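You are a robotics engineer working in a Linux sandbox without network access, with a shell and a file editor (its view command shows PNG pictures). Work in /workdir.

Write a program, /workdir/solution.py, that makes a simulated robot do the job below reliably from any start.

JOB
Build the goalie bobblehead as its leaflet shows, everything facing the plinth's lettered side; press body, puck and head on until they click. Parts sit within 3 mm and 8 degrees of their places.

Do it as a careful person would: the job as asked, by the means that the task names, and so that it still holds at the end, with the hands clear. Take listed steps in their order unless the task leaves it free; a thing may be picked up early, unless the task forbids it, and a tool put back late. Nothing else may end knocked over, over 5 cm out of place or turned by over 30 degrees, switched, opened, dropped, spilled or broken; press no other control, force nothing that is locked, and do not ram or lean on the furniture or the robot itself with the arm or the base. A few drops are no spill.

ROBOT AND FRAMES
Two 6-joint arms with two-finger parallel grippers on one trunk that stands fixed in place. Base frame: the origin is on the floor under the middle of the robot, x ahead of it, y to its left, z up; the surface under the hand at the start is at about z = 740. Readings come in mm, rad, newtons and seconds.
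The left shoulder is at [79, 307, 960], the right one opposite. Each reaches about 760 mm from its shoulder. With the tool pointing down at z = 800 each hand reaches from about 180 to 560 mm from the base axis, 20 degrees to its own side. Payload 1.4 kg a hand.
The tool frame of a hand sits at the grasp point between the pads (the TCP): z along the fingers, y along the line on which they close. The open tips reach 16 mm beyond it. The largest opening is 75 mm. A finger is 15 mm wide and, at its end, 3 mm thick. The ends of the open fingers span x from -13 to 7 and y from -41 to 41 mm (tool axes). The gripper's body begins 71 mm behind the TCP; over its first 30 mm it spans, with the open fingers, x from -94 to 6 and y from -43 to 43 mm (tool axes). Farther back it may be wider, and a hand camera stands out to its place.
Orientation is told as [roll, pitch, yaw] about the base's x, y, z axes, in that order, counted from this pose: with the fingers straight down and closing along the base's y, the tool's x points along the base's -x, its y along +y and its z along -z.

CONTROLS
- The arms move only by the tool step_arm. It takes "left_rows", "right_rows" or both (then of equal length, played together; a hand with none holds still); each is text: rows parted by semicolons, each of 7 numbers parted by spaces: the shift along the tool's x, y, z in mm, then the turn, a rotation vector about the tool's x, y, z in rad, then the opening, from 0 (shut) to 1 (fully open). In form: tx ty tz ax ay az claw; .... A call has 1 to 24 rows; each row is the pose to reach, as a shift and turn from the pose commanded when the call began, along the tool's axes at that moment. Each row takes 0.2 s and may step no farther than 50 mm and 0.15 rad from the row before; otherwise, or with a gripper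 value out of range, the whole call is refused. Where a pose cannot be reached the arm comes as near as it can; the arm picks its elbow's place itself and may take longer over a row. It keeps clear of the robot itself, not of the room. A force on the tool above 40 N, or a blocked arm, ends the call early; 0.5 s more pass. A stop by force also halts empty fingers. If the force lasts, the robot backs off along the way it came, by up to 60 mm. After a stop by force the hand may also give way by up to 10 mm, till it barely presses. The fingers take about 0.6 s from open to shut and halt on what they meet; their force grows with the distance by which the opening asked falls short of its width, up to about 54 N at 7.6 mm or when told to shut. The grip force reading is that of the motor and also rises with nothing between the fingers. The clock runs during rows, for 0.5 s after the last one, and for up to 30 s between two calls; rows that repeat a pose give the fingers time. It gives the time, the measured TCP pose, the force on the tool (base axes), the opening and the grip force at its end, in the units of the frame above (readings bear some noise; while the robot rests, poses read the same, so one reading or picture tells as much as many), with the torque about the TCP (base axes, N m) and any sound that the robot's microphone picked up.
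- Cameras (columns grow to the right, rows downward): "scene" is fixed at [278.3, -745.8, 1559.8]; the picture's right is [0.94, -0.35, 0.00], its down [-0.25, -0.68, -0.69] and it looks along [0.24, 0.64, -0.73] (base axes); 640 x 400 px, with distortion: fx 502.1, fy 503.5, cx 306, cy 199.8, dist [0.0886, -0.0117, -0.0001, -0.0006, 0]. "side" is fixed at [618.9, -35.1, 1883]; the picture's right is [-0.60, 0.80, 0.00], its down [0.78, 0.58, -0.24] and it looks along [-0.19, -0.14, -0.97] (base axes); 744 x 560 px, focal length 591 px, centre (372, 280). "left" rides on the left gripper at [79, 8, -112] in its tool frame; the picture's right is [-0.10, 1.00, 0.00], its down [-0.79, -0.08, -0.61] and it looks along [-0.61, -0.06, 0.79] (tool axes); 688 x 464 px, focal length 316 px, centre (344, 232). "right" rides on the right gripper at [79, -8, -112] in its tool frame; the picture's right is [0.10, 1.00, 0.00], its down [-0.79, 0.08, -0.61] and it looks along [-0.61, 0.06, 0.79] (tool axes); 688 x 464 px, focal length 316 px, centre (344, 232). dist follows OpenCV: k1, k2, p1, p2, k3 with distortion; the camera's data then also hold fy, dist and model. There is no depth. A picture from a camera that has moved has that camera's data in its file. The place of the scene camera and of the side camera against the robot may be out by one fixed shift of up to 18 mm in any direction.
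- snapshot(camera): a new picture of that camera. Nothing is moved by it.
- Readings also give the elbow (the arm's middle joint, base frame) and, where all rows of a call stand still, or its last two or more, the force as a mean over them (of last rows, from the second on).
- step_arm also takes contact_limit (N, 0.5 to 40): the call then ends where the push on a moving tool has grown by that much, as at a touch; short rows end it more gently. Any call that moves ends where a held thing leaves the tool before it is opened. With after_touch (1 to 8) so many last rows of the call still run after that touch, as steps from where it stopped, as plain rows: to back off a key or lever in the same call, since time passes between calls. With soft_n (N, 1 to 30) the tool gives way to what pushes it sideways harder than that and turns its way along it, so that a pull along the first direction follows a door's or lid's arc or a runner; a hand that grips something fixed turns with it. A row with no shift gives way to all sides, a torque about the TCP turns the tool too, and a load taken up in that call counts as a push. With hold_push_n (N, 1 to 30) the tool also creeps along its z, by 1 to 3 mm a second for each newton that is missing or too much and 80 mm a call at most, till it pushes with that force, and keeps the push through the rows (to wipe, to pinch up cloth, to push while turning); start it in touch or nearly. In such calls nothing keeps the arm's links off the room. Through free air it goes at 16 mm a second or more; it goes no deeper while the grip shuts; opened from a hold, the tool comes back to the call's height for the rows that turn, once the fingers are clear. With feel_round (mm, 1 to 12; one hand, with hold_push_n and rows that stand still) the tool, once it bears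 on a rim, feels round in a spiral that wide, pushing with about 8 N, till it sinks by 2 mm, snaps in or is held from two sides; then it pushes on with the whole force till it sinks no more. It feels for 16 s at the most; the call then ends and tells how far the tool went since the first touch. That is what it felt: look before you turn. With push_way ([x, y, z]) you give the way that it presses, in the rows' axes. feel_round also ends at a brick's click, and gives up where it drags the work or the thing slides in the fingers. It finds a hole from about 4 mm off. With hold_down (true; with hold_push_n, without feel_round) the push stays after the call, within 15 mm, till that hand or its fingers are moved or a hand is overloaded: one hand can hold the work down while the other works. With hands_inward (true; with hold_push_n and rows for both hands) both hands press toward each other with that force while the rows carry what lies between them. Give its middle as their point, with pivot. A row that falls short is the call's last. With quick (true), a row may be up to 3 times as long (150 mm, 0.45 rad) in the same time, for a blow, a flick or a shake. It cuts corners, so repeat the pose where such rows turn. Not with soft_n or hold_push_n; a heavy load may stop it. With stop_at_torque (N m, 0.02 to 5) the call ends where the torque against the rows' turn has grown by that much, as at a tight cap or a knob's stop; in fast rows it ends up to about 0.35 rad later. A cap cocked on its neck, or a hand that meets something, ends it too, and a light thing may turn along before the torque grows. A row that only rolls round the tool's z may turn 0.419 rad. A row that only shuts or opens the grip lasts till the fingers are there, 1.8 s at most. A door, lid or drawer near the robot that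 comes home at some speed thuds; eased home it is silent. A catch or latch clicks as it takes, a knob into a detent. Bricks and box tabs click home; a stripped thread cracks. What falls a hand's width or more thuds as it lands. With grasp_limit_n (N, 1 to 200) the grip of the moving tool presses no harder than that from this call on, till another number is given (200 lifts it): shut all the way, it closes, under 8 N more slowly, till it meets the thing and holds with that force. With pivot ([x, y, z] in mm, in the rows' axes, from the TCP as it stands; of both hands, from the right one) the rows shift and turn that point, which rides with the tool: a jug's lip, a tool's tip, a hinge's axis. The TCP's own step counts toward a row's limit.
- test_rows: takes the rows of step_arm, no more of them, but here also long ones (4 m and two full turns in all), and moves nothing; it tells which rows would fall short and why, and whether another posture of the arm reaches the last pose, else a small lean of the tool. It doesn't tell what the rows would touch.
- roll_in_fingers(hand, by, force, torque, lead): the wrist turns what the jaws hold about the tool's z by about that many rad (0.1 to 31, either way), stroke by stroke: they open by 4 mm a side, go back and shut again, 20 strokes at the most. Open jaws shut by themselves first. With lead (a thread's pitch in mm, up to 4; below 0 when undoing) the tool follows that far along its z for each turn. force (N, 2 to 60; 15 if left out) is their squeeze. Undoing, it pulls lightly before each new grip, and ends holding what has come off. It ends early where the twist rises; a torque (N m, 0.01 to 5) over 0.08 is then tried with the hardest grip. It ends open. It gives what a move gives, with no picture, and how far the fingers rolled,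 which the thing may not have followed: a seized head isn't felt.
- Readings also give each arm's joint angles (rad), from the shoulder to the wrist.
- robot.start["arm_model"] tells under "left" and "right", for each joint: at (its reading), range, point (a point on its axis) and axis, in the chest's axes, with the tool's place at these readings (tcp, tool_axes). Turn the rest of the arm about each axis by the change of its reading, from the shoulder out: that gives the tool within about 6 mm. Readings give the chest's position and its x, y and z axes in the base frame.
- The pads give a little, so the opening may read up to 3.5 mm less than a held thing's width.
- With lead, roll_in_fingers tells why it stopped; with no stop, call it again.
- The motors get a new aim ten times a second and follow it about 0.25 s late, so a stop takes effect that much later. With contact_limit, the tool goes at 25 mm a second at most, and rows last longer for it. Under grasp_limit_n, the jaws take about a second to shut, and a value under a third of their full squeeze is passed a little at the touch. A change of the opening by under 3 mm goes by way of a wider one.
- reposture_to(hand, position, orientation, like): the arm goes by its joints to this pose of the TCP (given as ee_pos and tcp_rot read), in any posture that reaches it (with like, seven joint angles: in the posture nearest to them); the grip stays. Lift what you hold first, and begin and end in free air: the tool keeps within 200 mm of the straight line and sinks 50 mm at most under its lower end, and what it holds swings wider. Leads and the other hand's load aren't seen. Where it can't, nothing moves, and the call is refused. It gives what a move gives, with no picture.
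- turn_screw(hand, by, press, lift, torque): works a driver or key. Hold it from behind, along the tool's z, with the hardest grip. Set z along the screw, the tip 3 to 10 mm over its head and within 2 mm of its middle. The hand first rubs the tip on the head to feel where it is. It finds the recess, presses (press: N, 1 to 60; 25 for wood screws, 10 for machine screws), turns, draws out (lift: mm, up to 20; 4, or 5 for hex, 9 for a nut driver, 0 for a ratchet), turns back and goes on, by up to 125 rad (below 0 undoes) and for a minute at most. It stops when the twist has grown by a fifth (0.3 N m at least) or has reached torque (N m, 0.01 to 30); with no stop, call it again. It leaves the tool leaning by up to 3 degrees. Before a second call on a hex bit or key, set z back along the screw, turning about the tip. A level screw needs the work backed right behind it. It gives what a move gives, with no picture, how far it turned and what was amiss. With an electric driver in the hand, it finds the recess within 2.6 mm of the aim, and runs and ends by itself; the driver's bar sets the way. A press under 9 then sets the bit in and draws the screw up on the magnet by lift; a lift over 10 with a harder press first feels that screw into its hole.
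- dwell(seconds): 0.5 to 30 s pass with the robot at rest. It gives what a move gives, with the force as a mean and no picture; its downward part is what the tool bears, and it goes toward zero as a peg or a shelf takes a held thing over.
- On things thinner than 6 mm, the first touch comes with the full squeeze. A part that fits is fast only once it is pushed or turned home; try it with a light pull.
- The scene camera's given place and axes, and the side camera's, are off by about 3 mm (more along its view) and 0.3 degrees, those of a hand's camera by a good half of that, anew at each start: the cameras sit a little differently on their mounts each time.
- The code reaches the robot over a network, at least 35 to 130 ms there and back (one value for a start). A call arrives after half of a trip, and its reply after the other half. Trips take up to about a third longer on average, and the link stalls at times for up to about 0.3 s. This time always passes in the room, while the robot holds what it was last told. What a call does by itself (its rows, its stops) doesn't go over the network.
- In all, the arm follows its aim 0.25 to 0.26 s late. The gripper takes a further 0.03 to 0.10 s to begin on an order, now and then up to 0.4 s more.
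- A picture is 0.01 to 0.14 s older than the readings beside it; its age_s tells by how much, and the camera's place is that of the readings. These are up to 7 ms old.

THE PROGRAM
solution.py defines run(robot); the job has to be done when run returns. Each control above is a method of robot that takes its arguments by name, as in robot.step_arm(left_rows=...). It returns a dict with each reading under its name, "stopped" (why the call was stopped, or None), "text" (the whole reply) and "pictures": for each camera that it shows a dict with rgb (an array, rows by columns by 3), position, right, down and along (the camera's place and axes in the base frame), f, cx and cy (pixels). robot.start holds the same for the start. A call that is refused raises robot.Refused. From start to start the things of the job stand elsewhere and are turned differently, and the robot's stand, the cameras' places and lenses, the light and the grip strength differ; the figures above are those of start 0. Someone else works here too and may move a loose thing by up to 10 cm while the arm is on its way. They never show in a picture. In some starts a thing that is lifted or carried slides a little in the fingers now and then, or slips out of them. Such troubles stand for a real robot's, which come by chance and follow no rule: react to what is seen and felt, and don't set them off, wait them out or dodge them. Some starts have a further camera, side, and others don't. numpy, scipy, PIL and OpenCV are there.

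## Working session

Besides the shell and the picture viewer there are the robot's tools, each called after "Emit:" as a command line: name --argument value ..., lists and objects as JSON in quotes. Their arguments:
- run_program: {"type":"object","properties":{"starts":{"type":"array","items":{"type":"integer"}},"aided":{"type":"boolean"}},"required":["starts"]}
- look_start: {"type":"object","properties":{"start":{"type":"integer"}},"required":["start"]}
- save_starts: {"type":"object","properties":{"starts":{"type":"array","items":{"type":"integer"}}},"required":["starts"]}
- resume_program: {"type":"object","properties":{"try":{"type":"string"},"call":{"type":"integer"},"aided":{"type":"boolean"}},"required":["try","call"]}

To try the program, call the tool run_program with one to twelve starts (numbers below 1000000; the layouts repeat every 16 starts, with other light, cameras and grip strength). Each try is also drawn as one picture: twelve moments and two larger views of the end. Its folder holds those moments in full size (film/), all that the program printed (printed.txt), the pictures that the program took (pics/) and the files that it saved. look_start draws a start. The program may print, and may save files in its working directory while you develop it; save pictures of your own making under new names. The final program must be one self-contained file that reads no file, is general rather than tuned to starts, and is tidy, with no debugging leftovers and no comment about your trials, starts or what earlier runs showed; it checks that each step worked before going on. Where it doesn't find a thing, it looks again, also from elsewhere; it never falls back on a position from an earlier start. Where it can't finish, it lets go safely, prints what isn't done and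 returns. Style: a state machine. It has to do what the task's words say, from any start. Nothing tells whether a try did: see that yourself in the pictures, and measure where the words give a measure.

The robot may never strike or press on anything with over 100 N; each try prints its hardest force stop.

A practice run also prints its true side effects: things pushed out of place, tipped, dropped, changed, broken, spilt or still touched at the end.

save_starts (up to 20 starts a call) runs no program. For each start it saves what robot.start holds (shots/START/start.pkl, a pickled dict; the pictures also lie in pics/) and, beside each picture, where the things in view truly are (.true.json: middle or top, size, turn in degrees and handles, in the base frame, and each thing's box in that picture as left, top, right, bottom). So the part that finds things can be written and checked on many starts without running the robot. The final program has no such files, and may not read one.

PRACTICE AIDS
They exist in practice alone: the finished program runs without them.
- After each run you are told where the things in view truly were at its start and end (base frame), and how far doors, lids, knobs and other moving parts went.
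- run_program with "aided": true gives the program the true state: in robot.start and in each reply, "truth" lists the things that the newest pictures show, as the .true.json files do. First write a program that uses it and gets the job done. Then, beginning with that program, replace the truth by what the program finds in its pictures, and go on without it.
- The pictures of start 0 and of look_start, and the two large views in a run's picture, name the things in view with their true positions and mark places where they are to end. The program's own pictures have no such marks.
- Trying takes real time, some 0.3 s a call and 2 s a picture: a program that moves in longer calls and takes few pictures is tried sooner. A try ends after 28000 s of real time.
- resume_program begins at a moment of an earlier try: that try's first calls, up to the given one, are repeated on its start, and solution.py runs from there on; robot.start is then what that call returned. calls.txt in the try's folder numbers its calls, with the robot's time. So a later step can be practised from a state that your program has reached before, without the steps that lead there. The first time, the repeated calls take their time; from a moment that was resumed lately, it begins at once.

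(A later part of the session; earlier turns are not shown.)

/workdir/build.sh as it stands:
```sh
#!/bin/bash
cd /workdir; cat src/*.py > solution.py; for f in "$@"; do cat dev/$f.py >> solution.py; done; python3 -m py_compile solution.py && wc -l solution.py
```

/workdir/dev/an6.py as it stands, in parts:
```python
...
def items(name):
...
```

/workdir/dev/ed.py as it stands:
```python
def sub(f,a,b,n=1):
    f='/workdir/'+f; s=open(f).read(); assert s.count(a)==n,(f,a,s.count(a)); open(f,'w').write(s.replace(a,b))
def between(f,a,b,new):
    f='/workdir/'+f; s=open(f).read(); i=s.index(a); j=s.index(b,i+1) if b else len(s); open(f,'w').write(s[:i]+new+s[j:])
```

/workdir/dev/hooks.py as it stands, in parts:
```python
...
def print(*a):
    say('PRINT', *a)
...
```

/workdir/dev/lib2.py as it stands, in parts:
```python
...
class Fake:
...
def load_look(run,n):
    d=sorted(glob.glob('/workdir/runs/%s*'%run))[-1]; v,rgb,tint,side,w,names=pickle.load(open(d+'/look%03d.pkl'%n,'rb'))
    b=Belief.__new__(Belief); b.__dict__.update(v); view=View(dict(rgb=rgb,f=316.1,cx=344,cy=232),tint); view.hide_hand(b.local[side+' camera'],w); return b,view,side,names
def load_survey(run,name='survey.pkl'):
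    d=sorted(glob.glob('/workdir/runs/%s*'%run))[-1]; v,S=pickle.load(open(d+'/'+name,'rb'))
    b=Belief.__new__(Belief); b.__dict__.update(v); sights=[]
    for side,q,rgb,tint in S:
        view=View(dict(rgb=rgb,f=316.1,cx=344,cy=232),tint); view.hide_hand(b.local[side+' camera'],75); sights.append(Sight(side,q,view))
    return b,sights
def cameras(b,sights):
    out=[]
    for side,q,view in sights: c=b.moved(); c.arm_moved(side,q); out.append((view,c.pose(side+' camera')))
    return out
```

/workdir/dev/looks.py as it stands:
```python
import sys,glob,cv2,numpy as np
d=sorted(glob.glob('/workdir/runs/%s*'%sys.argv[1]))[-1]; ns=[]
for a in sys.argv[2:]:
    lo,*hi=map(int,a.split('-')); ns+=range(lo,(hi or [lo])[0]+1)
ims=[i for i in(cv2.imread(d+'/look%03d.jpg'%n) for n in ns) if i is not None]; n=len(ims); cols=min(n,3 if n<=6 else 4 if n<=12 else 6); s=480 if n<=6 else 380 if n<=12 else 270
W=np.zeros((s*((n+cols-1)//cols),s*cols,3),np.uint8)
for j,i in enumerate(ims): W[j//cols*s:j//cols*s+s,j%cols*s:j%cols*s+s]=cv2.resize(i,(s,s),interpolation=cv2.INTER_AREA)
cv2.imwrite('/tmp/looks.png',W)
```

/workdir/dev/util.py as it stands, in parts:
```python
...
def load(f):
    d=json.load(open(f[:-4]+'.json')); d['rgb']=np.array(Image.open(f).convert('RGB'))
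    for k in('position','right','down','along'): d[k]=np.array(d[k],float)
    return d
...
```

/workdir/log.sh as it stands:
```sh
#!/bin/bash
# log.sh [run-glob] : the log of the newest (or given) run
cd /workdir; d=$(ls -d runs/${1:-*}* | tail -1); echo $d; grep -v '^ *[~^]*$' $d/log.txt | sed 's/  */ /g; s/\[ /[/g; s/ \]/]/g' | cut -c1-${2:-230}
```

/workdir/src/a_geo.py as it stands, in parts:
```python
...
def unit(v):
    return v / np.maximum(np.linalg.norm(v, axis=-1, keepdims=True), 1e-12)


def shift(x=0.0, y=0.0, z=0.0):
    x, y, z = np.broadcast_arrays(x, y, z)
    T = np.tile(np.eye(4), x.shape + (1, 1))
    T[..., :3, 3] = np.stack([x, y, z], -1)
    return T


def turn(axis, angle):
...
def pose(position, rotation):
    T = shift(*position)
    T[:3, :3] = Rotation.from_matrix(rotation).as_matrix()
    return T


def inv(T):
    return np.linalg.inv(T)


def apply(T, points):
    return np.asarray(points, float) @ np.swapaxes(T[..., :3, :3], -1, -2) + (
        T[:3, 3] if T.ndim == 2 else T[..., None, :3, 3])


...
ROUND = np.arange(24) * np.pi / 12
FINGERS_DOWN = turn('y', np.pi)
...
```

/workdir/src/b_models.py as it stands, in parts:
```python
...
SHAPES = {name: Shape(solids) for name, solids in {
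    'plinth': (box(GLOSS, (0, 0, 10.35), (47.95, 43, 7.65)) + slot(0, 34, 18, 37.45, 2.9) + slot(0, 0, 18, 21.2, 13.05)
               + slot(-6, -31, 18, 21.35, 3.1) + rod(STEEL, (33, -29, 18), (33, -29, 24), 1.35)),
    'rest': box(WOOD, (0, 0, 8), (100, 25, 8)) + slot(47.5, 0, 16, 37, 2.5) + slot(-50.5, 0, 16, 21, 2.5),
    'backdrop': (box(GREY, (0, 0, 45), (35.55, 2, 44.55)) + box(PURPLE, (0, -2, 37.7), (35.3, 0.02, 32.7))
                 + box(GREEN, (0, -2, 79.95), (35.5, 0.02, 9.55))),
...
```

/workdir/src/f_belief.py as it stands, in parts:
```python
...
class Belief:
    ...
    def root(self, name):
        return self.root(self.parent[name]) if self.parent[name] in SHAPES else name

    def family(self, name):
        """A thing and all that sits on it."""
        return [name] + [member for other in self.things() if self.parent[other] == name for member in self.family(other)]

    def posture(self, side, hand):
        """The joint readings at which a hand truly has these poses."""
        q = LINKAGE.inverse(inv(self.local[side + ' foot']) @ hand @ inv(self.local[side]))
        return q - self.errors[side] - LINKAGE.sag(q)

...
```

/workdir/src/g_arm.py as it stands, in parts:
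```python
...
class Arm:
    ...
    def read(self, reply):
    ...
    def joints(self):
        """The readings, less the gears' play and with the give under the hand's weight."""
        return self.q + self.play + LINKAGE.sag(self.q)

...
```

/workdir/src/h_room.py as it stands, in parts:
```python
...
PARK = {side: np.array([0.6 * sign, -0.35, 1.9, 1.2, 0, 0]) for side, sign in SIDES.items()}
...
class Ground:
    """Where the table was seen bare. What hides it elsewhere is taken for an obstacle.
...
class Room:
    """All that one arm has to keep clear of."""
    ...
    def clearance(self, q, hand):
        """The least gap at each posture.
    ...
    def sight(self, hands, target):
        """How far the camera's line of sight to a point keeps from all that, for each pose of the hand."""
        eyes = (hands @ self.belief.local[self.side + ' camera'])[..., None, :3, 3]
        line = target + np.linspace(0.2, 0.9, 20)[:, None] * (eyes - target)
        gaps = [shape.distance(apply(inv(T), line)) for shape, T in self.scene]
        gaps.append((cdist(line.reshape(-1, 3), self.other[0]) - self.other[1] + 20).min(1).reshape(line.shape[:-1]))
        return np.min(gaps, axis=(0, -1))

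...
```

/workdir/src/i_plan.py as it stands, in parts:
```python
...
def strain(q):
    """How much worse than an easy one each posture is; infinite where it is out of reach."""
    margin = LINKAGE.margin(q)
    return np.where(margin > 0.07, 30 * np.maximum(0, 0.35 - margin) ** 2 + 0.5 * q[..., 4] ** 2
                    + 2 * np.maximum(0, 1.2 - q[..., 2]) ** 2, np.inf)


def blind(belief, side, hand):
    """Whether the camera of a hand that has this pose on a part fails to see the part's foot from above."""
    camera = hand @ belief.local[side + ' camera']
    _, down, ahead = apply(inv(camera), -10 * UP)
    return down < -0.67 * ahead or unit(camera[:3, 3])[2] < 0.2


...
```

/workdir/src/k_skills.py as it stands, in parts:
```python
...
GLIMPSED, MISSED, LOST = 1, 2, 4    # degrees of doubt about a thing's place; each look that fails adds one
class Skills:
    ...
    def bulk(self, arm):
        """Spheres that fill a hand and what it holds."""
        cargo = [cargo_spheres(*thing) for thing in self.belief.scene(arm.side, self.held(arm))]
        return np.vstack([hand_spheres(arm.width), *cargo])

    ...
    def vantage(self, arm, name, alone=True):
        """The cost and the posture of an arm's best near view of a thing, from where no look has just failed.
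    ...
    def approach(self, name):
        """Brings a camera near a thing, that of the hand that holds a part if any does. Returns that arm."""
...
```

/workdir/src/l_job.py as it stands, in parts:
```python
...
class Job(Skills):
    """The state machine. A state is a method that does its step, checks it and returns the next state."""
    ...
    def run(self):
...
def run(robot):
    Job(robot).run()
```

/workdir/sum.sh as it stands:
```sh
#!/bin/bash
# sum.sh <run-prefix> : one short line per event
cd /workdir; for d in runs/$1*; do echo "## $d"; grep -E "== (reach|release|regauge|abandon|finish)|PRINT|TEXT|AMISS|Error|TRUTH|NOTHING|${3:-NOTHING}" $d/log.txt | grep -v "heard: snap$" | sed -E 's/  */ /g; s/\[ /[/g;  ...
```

```bash
cd /workdir && ./sum.sh 021_start17; ./log.sh 021_start63 170 | sed -n '19,200p' | grep -v "== choose\|== recover" | head -70
```

```text
## runs/021_start17
[22] right backdrop z52 p0.40 c12|[72] left body z68 p1.00 c16|[110] right stick z81 p0.40 c16|[146] right puck z20 p0.70 c22|[180] right head z46 p0.40 c12|[223] == finish t=434/177  backdrop 0.4mm 0.6d body 0.4mm 0.5d stick 2.4mm 2.4d puck 0.5mm 0.2d head 0.7mm 0.9d|
[39] == set_down t=117/106 right body to world (320,200 up1.0) z70 p0.55 c25
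[41] look 13 r body 0.61 [0. -0.1 0.1 0. 0. -0.1]
[44] lower [3. -4.5 0.9 -1.3 -0.5 -0.1] w=58.3
[45] == release t=129/107 body misses []
[50] look 14 r rest 0.75 [-1. 0.2 -1.2 -0.1 0.3 -0.1] backdrop 0.90 [-0. -0.1 0. 0.1 0. -0.]
[50] == reach t=141/109 right backdrop to plinth z88 p1.35 c46
[52] look 15 r rest 0.69 [-1.1 -0.7 0.8 -0. 0.1 0.1] backdrop 0.84 [-0. -0.1 0. -0. -0. -0.]
[54] look 16 r rest 0.75 [0.4 -0.4 -0.4 -0.2 -0.1 -0.4] backdrop 0.88 [-0. -0.1 -0. 0. 0. -0.1]
[57] steer 3 [2.9 -0.6 -1. 0.2 0.5 0.1] -> [0.3 0.5 -0.5 -0.1 -0.3 0.1] 0.9
[61] steer 3 [3.6 -0.1 0.2 -0.1 0.1 0.1] -> [1.2 -0.1 0.2 -0.1 -0.1 -0.] 0.6
[63] look 17 r rest 0.78 [-0.4 0.7 0.6 0.1 0.1 0.1] backdrop 0.87 [-0. -0. 0. 0. 0. 0.]
[64] shut 70.3
[66] look 18 r backdrop 0.89 [-0.1 -0.1 -4.5 0.2 0.1 0.5]
[68] look 19 r plinth -0.00 [-0.7 0.4 0. 0. 0. 0.]
[68] PRINT carry: the plinth is not seen where it should be
[69] == regauge t=176/116 w=70.3
[71] NEAR 20 plinth 0.69/1 (511,209,753) y-46 d 6s
[72] look 21 r backdrop 0.84 [0. 0.3 -0.1 0.3 0. -0.2]
[72] plan 6 backdrop 38 1s
[74] look 22 r plinth -0.00 [-0.2 0.1 -0. 0. 0. 0.]
[74] PRINT carry: the plinth is not seen where it should be
[75] == regauge t=193/124 w=70.3
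[77] NEAR 23 plinth 0.71/1 (511,208,753) y-46 d 6s
[78] look 24 r backdrop 0.84 [0. 0.1 -0. 0.2 0. -0.1]
[78] plan 7 backdrop 38 0s
[80] look 25 r plinth -0.00 [-0.2 -0.1 0. -0. 0. -0.]
[80] PRINT carry: the plinth is not seen where it should be
[81] == regauge t=210/133 w=70.3
[83] NEAR 26 plinth 0.67/1 (511,209,753) y-47 d 5s
[84] look 27 r backdrop 0.86 [0. 0.2 -0. 0.2 0. -0.1]
[84] plan 8 backdrop 38 0s
[86] look 28 r plinth -0.00 [-0.5 0.1 -0.1 0. 0. 0.]
[86] PRINT carry: the plinth is not seen where it should be
[87] == regauge t=226/140 w=70.3
[89] NEAR 29 plinth 0.69/1 (511,209,753) y-47 d 6s
[90] look 30 r backdrop 0.84 [0. 0.2 -0. 0.1 -0. 0.1]
[90] plan 9 backdrop 38 0s
[92] look 31 r plinth -0.00 [0.1 -0.1 -0. 0. -0. 0.]
[92] PRINT carry: the plinth is not seen where it should be
[93] == regauge t=243/149 w=70.3
[95] NEAR 32 plinth 0.71/1 (511,209,753) y-46 d 6s
[96] look 33 r backdrop 0.84 [0. 0.2 -0. 0.2 -0. 0.1]
[96] plan 10 backdrop 38 0s
[98] look 34 r plinth -0.00 [-0.2 -0. 0. -0. 0. -0.]
[98] PRINT carry: the plinth is not seen where it should be
[99] == abandon t=260/157 w=70.3
[99] == set_down t=260/157 right backdrop to world (599,119 up1.0) z91 p1.32 c38
[102] PRINT set_down: the right hand is held up
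[102] == abandon t=266/158 w=70.3
[102] == set_down t=266/158 right backdrop to world (601,121 up1.0) z91 p1.32 c38
[105] PRINT set_down: the right hand is held up
[105] == abandon t=271/158 w=70.3
[105] == set_down t=271/158 right backdrop to world (603,122 up1.0) z91 p1.32 c38
[109] lower [-0.6 -3.9 0.9 -0.7 0. -0.] w=70.3
[110] == release t=278/158 backdrop misses []
[114] NEAR 35 plinth 0.60/1 (511,208,753) y-46 d rival 0.33 (514,187,753) y44 d 11s
[116] look 36 r backdrop 0.24 [-2.6 -24.7 1.9 0. 0.1 1.6]
[116] PRINT choose: the backdrop is not seen where it should be
[118] NEAR 37 backdrop 0.79/1 (579,99,740) y146 d[-0.01 -1. -0.01] rival 0.46 (544,217,742) y-45 d[-0.03 -1. 0.03] 9s
[118] plan 11 backdrop None 0s
[118] plan 12 backdrop None 1s
[118] PRINT choose: no grip brings the backdrop to its place
[118] == survey t=306/181 
[137] look 38 l backdrop 0.88 [3.8 2.9 -3.2 0. -0.3 -0.5]
[137] plan 13 backdrop None 0s
[137] plan 14 backdrop None 1s
[137] PRINT choose: no grip brings the backdrop to its place
[137] == survey t=359/187 
[155] look 39 l backdrop 0.90 [0.2 0.5 -0.2 -0.1 -0.1 -0.2]
[155] plan 15 backdrop None 0s
```

```bash
cd /workdir && cat > dev/job.py <<'E'
exec(open('/workdir/dev/lib2.py').read())
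def fake_job(run,n):
    b,view,side,names=load_look(run,n); _,sights=load_survey(run)
    j=Job(Fake(int(run.split('start')[1])%16)); j.belief=b; j.ground=Ground(b,cameras(b,sights)); j.doubts.clear()
    for s,a in j.arms.items(): a.q=b.joints[s]
    return j,view,side
E
python3 - <<'E'
exec(open('/workdir/dev/job.py').read())
self,view,side=fake_job('021_start63',19); b=self.belief
print(blind(b,'right',b.pose('right','backdrop')), b.joints)
arm=self.arms['left']; name='plinth'; alone=False
print(self.vantage(arm,'plinth',alone=False))
belief, side, held = self.belief, arm.side, self.held(arm)
middle = apply(belief.pose(name), SHAPES[name].middle)
for distance in (90,125,160):
    azimuth, pitch, aside = (a.ravel() for a in np.meshgrid(ROUND, np.arange(0.05, 1.2, 0.15), 0))
    hands = shift(*middle) @ turn('z', azimuth) @ turn('y', -pitch) @ FINGERS_DOWN @ shift(-10, aside, -distance)
    q=belief.posture(side, hands)
    gap = Room(belief, self.ground, side, held, alone).clearance(q, self.bulk(arm))
    free = Room(belief, self.ground, side, [*belief.family(name), *held], alone).sight(hands, middle)
    c=strain(q) + 4 * (pitch - 0.6) ** 2 + np.maximum(0, 45 - gap) ** 2 / 60 + np.maximum(0, 25 - free) / 5
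    for i in np.argsort(c)[:4]: print(distance,'c%.1f az%.0f p%.2f gap%.0f free%.0f strain%.1f'%(c[i],np.degrees(azimuth[i]),pitch[i],gap[i],free[i],strain(q)[i]),q[i])
print(b.pose('right')[:3,3], b.pose('plinth')[:3,3], b.pose('backdrop','plinth')[:3,3])
E
```

```text
True {'left': array([ 0.6 , -0.35,  1.9 ,  1.2 ,  0.01,  0.02]), 'right': array([ 0.91,  1.11,  1.12, -0.39,  0.22,  0.06])}
(np.float64(47.72604252016604), array([0.27, 0.8 , 1.67, 0.71, 1.1 , 1.59]))
90 c46.7 az285 p1.10 gap-7 free27 strain0.9 [0.27 0.8  1.67 0.71 1.1  1.59]
90 c55.3 az315 p1.10 gap-12 free42 strain0.3 [ 0.18  0.49  2.44 -0.61  0.8   0.59]
90 c59.2 az330 p1.10 gap-14 free50 strain0.7 [ 0.04  0.46  2.63 -0.94  0.48  0.3 ]
90 c61.0 az345 p1.10 gap-14 free37 strain1.4 [-0.15  0.45  2.71 -1.09  0.08  0.08]
125 c10.1 az285 p1.10 gap23 free25 strain0.9 [0.34 0.8  1.59 0.94 1.09 1.75]
125 c14.6 az330 p1.10 gap18 free51 strain1.8 [ 0.11  0.32  2.74 -0.89  0.54  0.34]
125 c16.3 az300 p1.10 gap15 free32 strain0.7 [0.33 0.53 2.12 0.16 1.06 1.17]
125 c16.5 az315 p1.10 gap15 free41 strain0.4 [ 0.26  0.38  2.5  -0.48  0.87  0.68]
160 c1.8 az300 p1.10 gap46 free30 strain0.8 [0.42 0.49 2.07 0.4  1.09 1.35]
160 c3.3 az285 p1.10 gap51 free23 strain1.9 [0.42 0.82 1.49 1.16 1.08 1.91]
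160 c9.0 az315 p0.95 gap23 free36 strain0.3 [ 0.26  0.18  2.39 -0.01  0.77  0.8 ]
160 c11.4 az285 p0.95 gap23 free15 strain0.5 [0.34 0.69 1.54 1.05 0.94 1.72]
[526.66 229.29 877.35] [510.71 207.26 740.  ] [-4.49 34.03 46.21]
```

```bash
cd /workdir && python3 - <<'E'
exec(open('/workdir/dev/job.py').read())
self,view,side=fake_job('021_start63',19); b=self.belief
arm=self.arms['left']; name='plinth'; alone=False
belief, side, held = self.belief, arm.side, self.held(arm)
middle = apply(belief.pose(name), SHAPES[name].middle)
for distance in (150,190,230,270):
    azimuth, pitch, aside = (a.ravel() for a in np.meshgrid(ROUND, np.arange(0.05, 1.2, 0.15), (-50,0,50)))
    hands = shift(*middle) @ turn('z', azimuth) @ turn('y', -pitch) @ FINGERS_DOWN @ shift(-10, aside, -distance)
    q=belief.posture(side, hands); eyes=apply(inv(b.pose('plinth')),(hands@b.local['left camera'])[:,:3,3])
    gap = Room(belief, self.ground, side, held, alone).clearance(q, self.bulk(arm))
    free = Room(belief, self.ground, side, [*belief.family(name), *held,'backdrop'], alone).sight(hands, middle)
    c=strain(q) + 4 * (pitch - 0.6) ** 2 + np.maximum(0, 45 - gap) ** 2 / 60 + np.maximum(0, 25 - free) / 5
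    for i in np.argsort(c)[:5]: print(distance,'c%.1f az%.0f p%.2f a%d gap%.0f free%.0f strain%.1f'%(c[i],np.degrees(azimuth[i]),pitch[i],aside[i],gap[i],free[i],strain(q)[i]),eyes[i].round())
print(b.pose('right','plinth').round(2))
E
```

```text
150 c2.2 az285 p1.10 a50 gap47 free122 strain1.2 [-207.  178.   70.]
150 c2.2 az300 p1.10 a50 gap40 free116 strain0.8 [-246.  119.   70.]
150 c2.4 az285 p1.10 a0 gap44 free118 strain1.4 [-231.  134.   70.]
150 c2.7 az300 p1.10 a0 gap37 free112 strain0.8 [-257.   70.   70.]
150 c2.8 az285 p1.10 a-50 gap47 free114 strain1.8 [-254.   90.   70.]
190 c0.8 az315 p0.95 a0 gap46 free90 strain0.3 [-288.    1.  133.]
190 c1.0 az300 p0.95 a0 gap43 free96 strain0.4 [-278.   75.  133.]
190 c1.1 az300 p0.95 a50 gap42 free102 strain0.4 [-266.  124.  133.]
190 c1.3 az300 p0.95 a-50 gap40 free92 strain0.4 [-290.   26.  133.]
190 c1.3 az285 p0.95 a0 gap47 free104 strain0.8 [-249.  144.  133.]
230 c0.3 az330 p0.80 a50 gap49 free70 strain0.1 [-300.  -28.  202.]
230 c0.4 az315 p0.80 a0 gap48 free70 strain0.2 [-296.    0.  202.]
230 c0.4 az315 p0.80 a50 gap48 free76 strain0.2 [-297.   50.  202.]
230 c0.5 az300 p0.80 a-50 gap50 free73 strain0.3 [-297.   28.  202.]
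230 c0.5 az300 p0.80 a50 gap53 free85 strain0.3 [-274.  125.  202.]
270 c0.1 az330 p0.65 a50 gap52 free48 strain0.1 [-293.  -26.  276.]
270 c0.1 az315 p0.50 a50 gap51 free40 strain0.1 [-247.   52.  316.]
270 c0.2 az315 p0.65 a50 gap64 free56 strain0.2 [-289.   51.  276.]
270 c0.2 az300 p0.65 a-50 gap56 free53 strain0.2 [-290.   26.  276.]
270 c0.3 az330 p0.80 a0 gap43 free64 strain0.1 [-313.  -84.  230.]
[[ -0.02  -0.99   0.1   -4.97]
 [ -0.23   0.1    0.97  26.74]
 [ -0.97  -0.    -0.23 137.35]
 [  0.     0.     0.     1.  ]]
```

```bash
cd /workdir && python3 - <<'E'
exec(open('dev/ed.py').read())
between('src/k_skills.py',"    def vantage(self","    def approach(self",'''    def vantage(self, arm, name, alone=True):
        """The cost and the posture of an arm's best near view of a thing, from where no look has just failed.

        A hand that holds a part sees the thing beside the part. Flat things show badly from the side.
        """
        belief, side, held = self.belief, arm.side, self.held(arm)
        middle = apply(belief.pose(name), SHAPES[name].middle)
        distances = 175 if self.doubts[belief.root(name)] >= MISSED else 125 if alone else (110, 150, 190, 230)
        grid = np.meshgrid(ROUND, np.arange(0.05, 1.2, 0.15), (-90, 90) if held else 0, distances)
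        azimuth, pitch, aside, distance = (each.ravel() for each in grid)
        hands = shift(*middle) @ turn('z', azimuth) @ turn('y', -pitch) @ FINGERS_DOWN @ shift(-10, aside, -distance)
        q, eyes = belief.posture(side, hands), (hands @ belief.local[side + ' camera'])[:, :3, 3]
        gap = Room(belief, self.ground, side, held, alone).clearance(q, self.bulk(arm))
        free = Room(belief, self.ground, side, [*belief.family(name), *held], alone).sight(hands, middle)
        cost = strain(q) + 5 * (pitch - 0.6) ** 2 + (distance - 125) / 100
        cost += np.maximum(0, 45 - gap) ** 2 / 60 + np.maximum(0, 25 - free) / 5
        cost += 3 * unit(apply(inv(belief.pose(name)), eyes)[:, :2])[:, 0] ** 8
        cost += sum(5 * np.exp(-((eyes - eye) ** 2).sum(1) / 100 ** 2) for eye in self.bad_views[-3:])
        return cost.min() + (np.abs(arm.q - PARK[side]).max() < 0.1), q[cost.argmin()]

''')
E
./build.sh hooks; grep -n "^\[6[3-8]\]" runs/021_start63/log.txt | cut -c1-100; sed -n 62,68p runs/021_start63/calls.txt
```

```text
2127 solution.py
29:[63] look 17 r rest 0.78 [-0.4  0.7  0.6  0.1  0.1  0.1] backdrop 0.87 [-0. -0.  0.  0.  0.  0.]
30:[64] shut 70.3
31:[66] look 18 r backdrop 0.89 [-0.1 -0.1 -4.5  0.2  0.1  0.5]
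32:[68] look 19 r plinth -0.00 [-0.7  0.4  0.   0.   0.   0. ]
33:[68] PRINT carry: the plinth is not seen where it should be
34:[68] == recover t=173/116 w=70.3
62 161.6 s step_arm
63 161.7 s snapshot
64 164.7 s step_arm
65 166.9 s step_arm
66 166.9 s snapshot
67 173.4 s step_arm
68 173.5 s snapshot
```

Emit:
run_program --starts '[63]'

```text
start 63: the program ran to its end; ended at 632 s after 262 calls; force stops 0; side effects: none; picture: runs/022_start63/film.png
truly, at the start (base frame, mm): backdrop board middle [751.0, -23.0, 791.0], turned -45.0 degrees; goalie stick middle [678.0, 51.0, 787.0], turned -45.0 degrees; goalie body middle [363.0, 151.0, 786.0], turned 24.0 degrees; tiny puck middle [442.0, 127.0, 745.0], turned -152.0 degrees; polar bear head middle [519.0, 35.0, 772.0], turned -93.0 degrees; neck spring middle [361.0, 156.0, 855.0], turned to -0.0 degrees (shut 0.0, open 10.0); bobblehead plinth middle [499.0, 216.0, 752.0], turned -45.0 degrees; yellow button cap middle [255.0, 424.0, 749.0], turned -45.0 degrees; battery cover middle [325.0, 467.0, 758.0], turned -45.0 degrees; goalie bobblehead leaflet middle [701.0, 333.0, 873.0], turned -64.0 degrees; thumb nut middle [163.0, 516.0, 747.0], turned -45.0 degrees; thumb nut middle [209.0, 562.0, 747.0], turned -45.0 degrees
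truly, at the end (base frame, mm): backdrop board middle [556.0, 283.0, 742.0], turned -44.0 degrees; goalie stick middle [678.0, 51.0, 787.0], turned -45.0 degrees; goalie body middle [302.0, 197.0, 786.0], turned -45.0 degrees; tiny puck middle [442.0, 127.0, 745.0], turned -152.0 degrees; polar bear head middle [519.0, 35.0, 772.0], turned -93.0 degrees; mini ginger ale can middle [309.0, -500.0, 784.0], turned -135.0 degrees; blue battery middle [207.0, 472.0, 765.0], turned -45.0 degrees; blue battery middle [253.0, 518.0, 765.0], turned -45.0 degrees; battery cover middle [325.0, 467.0, 758.0], turned -45.0 degrees; yellow button cap middle [255.0, 424.0, 749.0], turned -45.0 degrees; small cherry jar middle [380.0, -429.0, 773.0], turned -135.0 degrees; neck spring middle [306.0, 201.0, 855.0], turned to -0.1 degrees (shut 0.0, open 10.0); thumb nut middle [163.0, 516.0, 747.0], turned -45.0 degrees; small juice box middle [373.0, -564.0, 782.0], turned -135.0 degrees; thumb nut middle [209.0, 562.0, 747.0], turned -45.0 degrees; small sage tin middle [443.0, -493.0, 768.0], turned -135.0 degrees
truly, parts that move: neck spring turns from 0 (shut) to 10 (open) degrees: -0 at the start, -0.1 to -0 on the way, -0.1 at the end
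```

```bash
cd /workdir && ./log.sh 022_start63 170 | sed -n '29,200p' | grep -v "== choose\|== recover" | head -60
```

```text
[61] steer 5 [-5.2 -5.8 -0.7 0.5 -0.8 -0.4] -> [-1.7 -0.1 -0.2 -1.1 -1.5 0.3] 0.9
[67] steer 5 [2.9 -0.4 -0.5 -0.2 0.3 0.1] -> [-2.6 -0.3 -0.4 -0.3 -0.2 0.2] 1.3
[70] look 17 r rest 0.77 [-0.1 -0. 0. 0.1 0. -0.1] backdrop 0.87 [-0. -0. 0. -0. -0. -0.]
[71] shut 70.5
[73] look 18 r backdrop 0.89 [-0.5 -0.9 -0.9 -0.6 0.1 -0.4]
[77] look 19 l plinth 0.86 [-2. 2.5 -1.7 0.3 0.3 0.1] backdrop 0.67 [-4. 5.6 -0.3 0.5 0. 0.2]
[79] look 20 l backdrop 0.62 [1.7 0.5 -0. -0. -0.1 0.1] plinth 0.85 [-0.2 0.3 0.2 0. -0. 0.]
[82] steer 3 [0.4 0.2 -9.3 -0. 0.2 -0.1] -> [-0.3 0.5 1.2 -0.3 -0.1 -0.] 0.6
[83] look 21 l backdrop 0.57 [1. 0.7 0.1 0.1 -0.1 0.1] plinth 0.85 [0.7 1.1 0.2 -0. 0. 0.]
[85] look 22 l backdrop 0.61 [0.6 0.2 0.1 0. -0. 0.] plinth 0.80 [-0.1 0.2 0.1 0. 0. -0.]
[87] look 23 l backdrop 0.63 [-8.1 2.6 -10.9 1.3 5.4 -0.1] plinth 0.78 [-0. 0.1 0.1 0. -0. 0.]
[94] steer 7 [5.9 -1.5 12.5 -1.7 -5.9 0.1] -> [-0.5 -0. 0. 0.2 -2.9 -0.3] 1.5
[95] lower [-0.3 -1.4 -5.3 -1. 2.9 0.4] w=70.5
[96] press 2 h -5.3 -> -9.7 [2.3 0.] F [0.1 0.2 3.6]
[97] press 2 h -9.7 -> -15.7 [2.3 -0.3] F [-1.6 -2.3 3.6]
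[98] press 2 h -15.7 -> -16.4 [2.4 -0.8] F [-0.7 -1.9 1.]
[99] look 24 l backdrop 0.59 [0.7 2.7 0.5 0.4 -0. 0.1] plinth 0.82 [1.9 0.9 0.2 0. -0. 0.4]
[100] press 4 h -16.1 -> -16.3 [0.7 0.4] F [3.9 5.8 0.5]
[101] look 25 l backdrop 0.53 [0.1 0.3 0.1 0. 0.1 0.1]
[101] PRINT insert: the backdrop is not seen where it should be
[102] == regauge t=224/116 w=70.5
[106] look 26 r plinth 0.63 [-0.4 -1.1 -0.8 -0. 0.1 -0.4]
[107] look 27 r backdrop 0.76 [6.9 -1.3 11. 1.5 -5.3 0.6]
[107] plan 6 backdrop 38 1s
[110] look 28 l plinth 0.82 [-1.1 -3.6 -2.2 -0.4 0.1 -0.2] backdrop 0.78 [-2.4 1.6 0.3 -1.7 0.1 -0.7]
[112] look 29 l backdrop 0.61 [0.2 0.9 1. -0.3 -0. 0.1] plinth 0.83 [-0.4 1. 0.1 0. -0. 0.4]
[118] steer 6 [1.7 0.9 -9.2 0.5 -0. -0.] -> [-0.4 1.2 2.2 0.5 0.6 0.] 1.2
[119] look 30 l backdrop 0.64 [-0.1 1.3 0.8 -0.1 -0. 0.1] plinth 0.80 [1.9 1.7 0.2 -0. -0. -0.2]
[122] look 31 l backdrop 0.67 [-0. 0.8 1.4 -0.3 -0.2 0.1] plinth 0.81 [0.6 1. 0.2 0. -0. 0.3]
[126] steer 4 [0.4 0.7 -1.7 0.5 0.9 0.6] -> [-0.6 1. 1.2 0.8 1. 0.6] 1.3
[127] look 32 l backdrop 0.63 [-0.1 0.8 0.4 0. 0. 0.] plinth 0.78 [0.8 0.9 0.1 0. -0. -0.1]
[130] lower [-0.1 2.4 2.5 0.1 -1.2 -0.5] w=70.5
[131] press 2 h 2.5 -> 1.6 [-0.7 3.5] F [1.8 4.1 0.9]
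[132] look 33 l backdrop 0.69 [0.3 1.4 2.1 0.1 -0.4 -0.] plinth 0.71 [0.7 1.1 0.1 0. -0. 0.4]
[133] press 4 h 3.6 -> 1.8 [-1.2 2.6] F [1.2 2.7 3.1]
[134] press 4 h 1.8 -> 1.6 [-1.2 2.4] F [0.8 1.3 3.5]
[135] look 34 l backdrop 0.68 [-0.1 1.6 2.6 0.4 0. 0.] plinth 0.72 [0.1 0.1 0.1 0. -0. -0.1]
[136] PRINT insert: the backdrop does not go into its seat
[137] == regauge t=286/131 w=70.5
[140] look 35 r plinth 0.67 [-4.9 -5.7 0.4 0.1 -0.1 -0.9]
[141] look 36 r backdrop 0.86 [-0. -4.4 -5.7 -2. 0.4 0.]
[141] plan 7 backdrop 40 0s
[144] look 37 l plinth 0.91 [-2.3 -2.3 -0.9 -0.2 0.2 0.3] backdrop 0.59 [-3.5 -1.3 11. -0.2 2.4 -0.7]
[146] look 38 l backdrop 0.52 [0.1 0.8 0.1 0.2 -0. -0.1]
[146] PRINT align: the backdrop is not seen where it should be
[147] == regauge t=314/137 w=70.4
[150] look 39 r plinth 0.72 [0.4 0.7 0.6 0.2 -0.1 -0.1]
[151] look 40 r backdrop 0.86 [3.9 0.9 -10.5 0.4 -2.3 0.5]
[151] plan 8 backdrop 39 0s
[152] TEXT stopped in row 20 (right hand): the held thing left the tool; the commanded pose is now the measured one
[154] PRINT carry: the right arm was stopped: stopped in row 20 (right hand): the held thing left the tool; the commanded pose is now the measured one
[156] == survey t=336/140 
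[171] FAR 41 backdrop 0.82/5 (539,242,792) y-37 d rival 0.84 (353,480,746) y41 d[0.39 -0.92 -0.04] 28s
[173] NEAR 42 backdrop 0.80/1 (531,232,802) y-37 d rival 0.64 (568,288,741) y146 d[-0.05 0.97 0.22] 9s
[173] == reach t=401/180 left backdrop to plinth z52 p0.40 c12
[177] look 43 l backdrop 0.91 [-0.3 -0.6 -0.7 0.3 -0.1 0.1]
[179] look 44 l backdrop 0.91 [0.6 -0.6 0. 0.2 -0. -0.]
[186] look 45 l backdrop 0.43 [-6.1 8.7 -2.1 22.9 -6.2 -12.4]
[186] PRINT reach: the backdrop is not seen where it should be
[189] NEAR 46 backdrop 0.80/1 (561,267,741) y134 d[0.01 1. -0.03] rival 0.56 (547,209,742) y-44 d[0.07 1. -0.01] 10s
```

```bash
cd /workdir && python3 dev/looks.py 022_start63 19 22 23 24 25 31 34 37 38 42 44 45; ./log.sh 022_start63 150 | sed -n '98,200p' | grep -v "== choose\|== recover" | tail -22 | head -14; sed -n 150,156p runs/022_start63/calls.txt
```

```text
[206] PRINT choose: no grip brings the backdrop to its place
[206] == survey t=494/201 
[224] look 48 l backdrop 0.70 [0.2 -0.4 0.4 -0.4 -0.2 -0.]
[224] plan 15 backdrop None 0s
[224] plan 16 backdrop None 1s
[224] PRINT choose: no grip brings the backdrop to its place
[224] == survey t=536/207 
[242] look 49 l backdrop 0.71 [-0. -0.2 0.1 -0.2 -0.1 0.]
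[242] plan 17 backdrop None 0s
[242] plan 18 backdrop None 1s
[242] PRINT choose: no grip brings the backdrop to its place
[242] == survey t=579/213 
[260] look 50 l backdrop 0.70 [0.2 -0.2 0.2 -0.1 -0.1 -0.]
[260] plan 19 backdrop None 0s
150 323.8 s snapshot
151 324.4 s snapshot
152 331.0 s step_arm
153 331.8 s reposture_to
154 332.5 s reposture_to
155 333.9 s step_arm
156 336.4 s step_arm
```

View /tmp/looks.png

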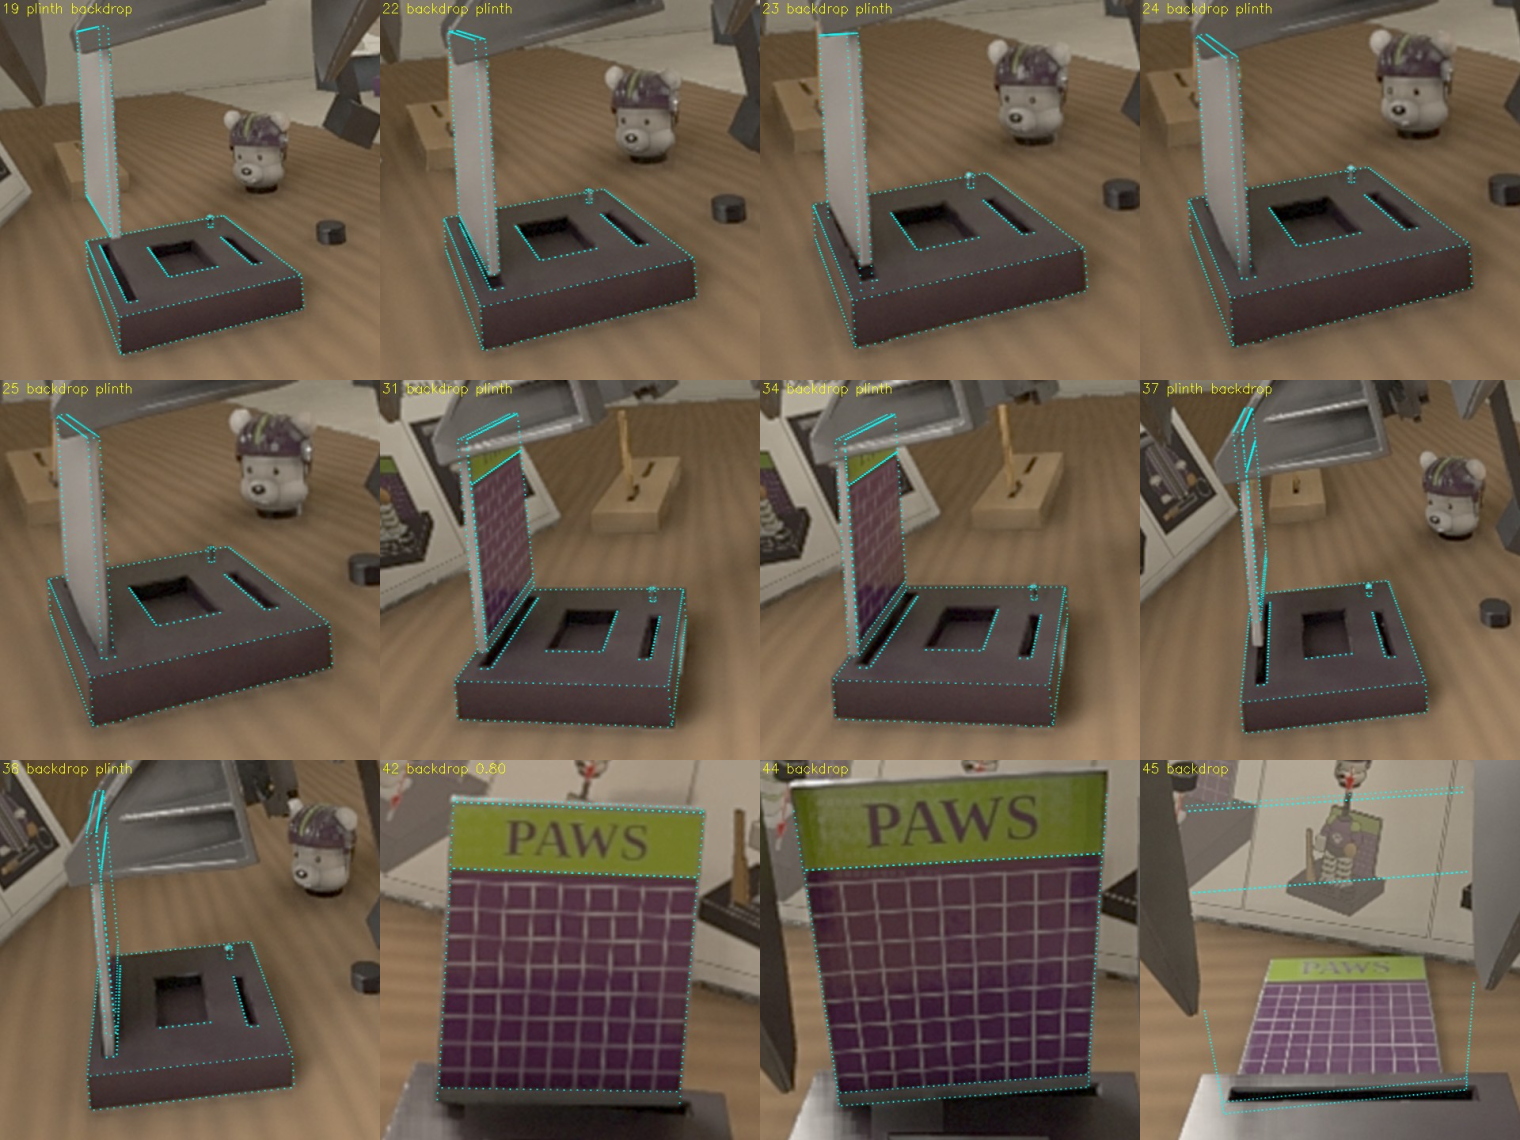

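```bash
cd /workdir && python3 - <<'E'
import json,glob,numpy as np
for f in sorted(glob.glob('runs/022_start63/pics/*left.json'))[5:24]:
    j=json.load(open(f)); print(f[-13:], j['position'], np.round(j['along'],4))
E
sed -n '76,102p' runs/022_start63/calls.txt | tr '\n' ';'
```

```text
025_left.json [372.4, 151.0, 957.4] [ 0.7474  0.3486 -0.5656]
096_left.json [368.9, 463.4, 869.5] [ 0.4282 -0.9035  0.0211]
098_left.json [368.7, 463.1, 869.2] [ 0.4276 -0.9038  0.0213]
102_left.json [368.8, 462.8, 868.5] [ 0.4267 -0.9041  0.0217]
105_left.json [368.7, 462.6, 868.3] [ 0.4263 -0.9043  0.0219]
107_left.json [368.6, 462.4, 868.1] [ 0.426  -0.9045  0.0221]
120_left.json [368.0, 461.2, 867.0] [ 0.4246 -0.9051  0.0232]
122_left.json [367.9, 461.1, 866.7] [ 0.4243 -0.9052  0.0235]
133_left.json [235.6, 378.6, 892.7] [ 0.8308 -0.5565 -0.0132]
136_left.json [235.3, 378.8, 892.3] [ 0.8294 -0.5585 -0.0127]
143_left.json [234.7, 378.4, 891.6] [ 0.8284 -0.5599 -0.0141]
146_left.json [234.5, 378.3, 891.4] [ 0.8281 -0.5604 -0.0145]
152_left.json [234.4, 378.0, 890.9] [ 0.8274 -0.5614 -0.0154]
157_left.json [234.2, 377.8, 890.5] [ 0.8269 -0.5621 -0.0158]
161_left.json [234.0, 377.7, 890.7] [ 0.8265 -0.5628 -0.0156]
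171_left.json [304.2, 425.9, 939.0] [ 0.6445 -0.7533 -0.1313]
173_left.json [304.1, 425.8, 938.6] [ 0.6437 -0.7539 -0.1313]
189_left.json [136.7, 342.1, 1155.9] [ 0.7374  0.2579 -0.6244]
191_left.json [149.8, 295.0, 1155.3] [ 0.7701 -0.1675 -0.6157]
76 187.6 s step_arm;77 187.6 s snapshot;78 190.9 s step_arm;79 190.9 s snapshot;80 193.6 s step_arm;81 194.7 s step_arm;82 195.9 s step_arm;83 195.9 s snapshot;84 198.6 s step_arm;85 198.6 s snapshot;86 201.2 s step_arm;87 201.3 s snapshot;88 203.9 s step_arm;89 205.1 s step_arm;90 206.2 s step_arm;91 207.4 s step_arm;92 208.6 s step_arm;93 209.7 s step_arm;94 210.9 s step_arm;95 211.8 s step_arm;96 213.6 s step_arm;97 215.3 s step_arm;98 217.1 s step_arm;99 217.1 s snapshot;100 220.4 s step_arm;101 220.4 s snapshot;102 224.2 s step_arm;
```

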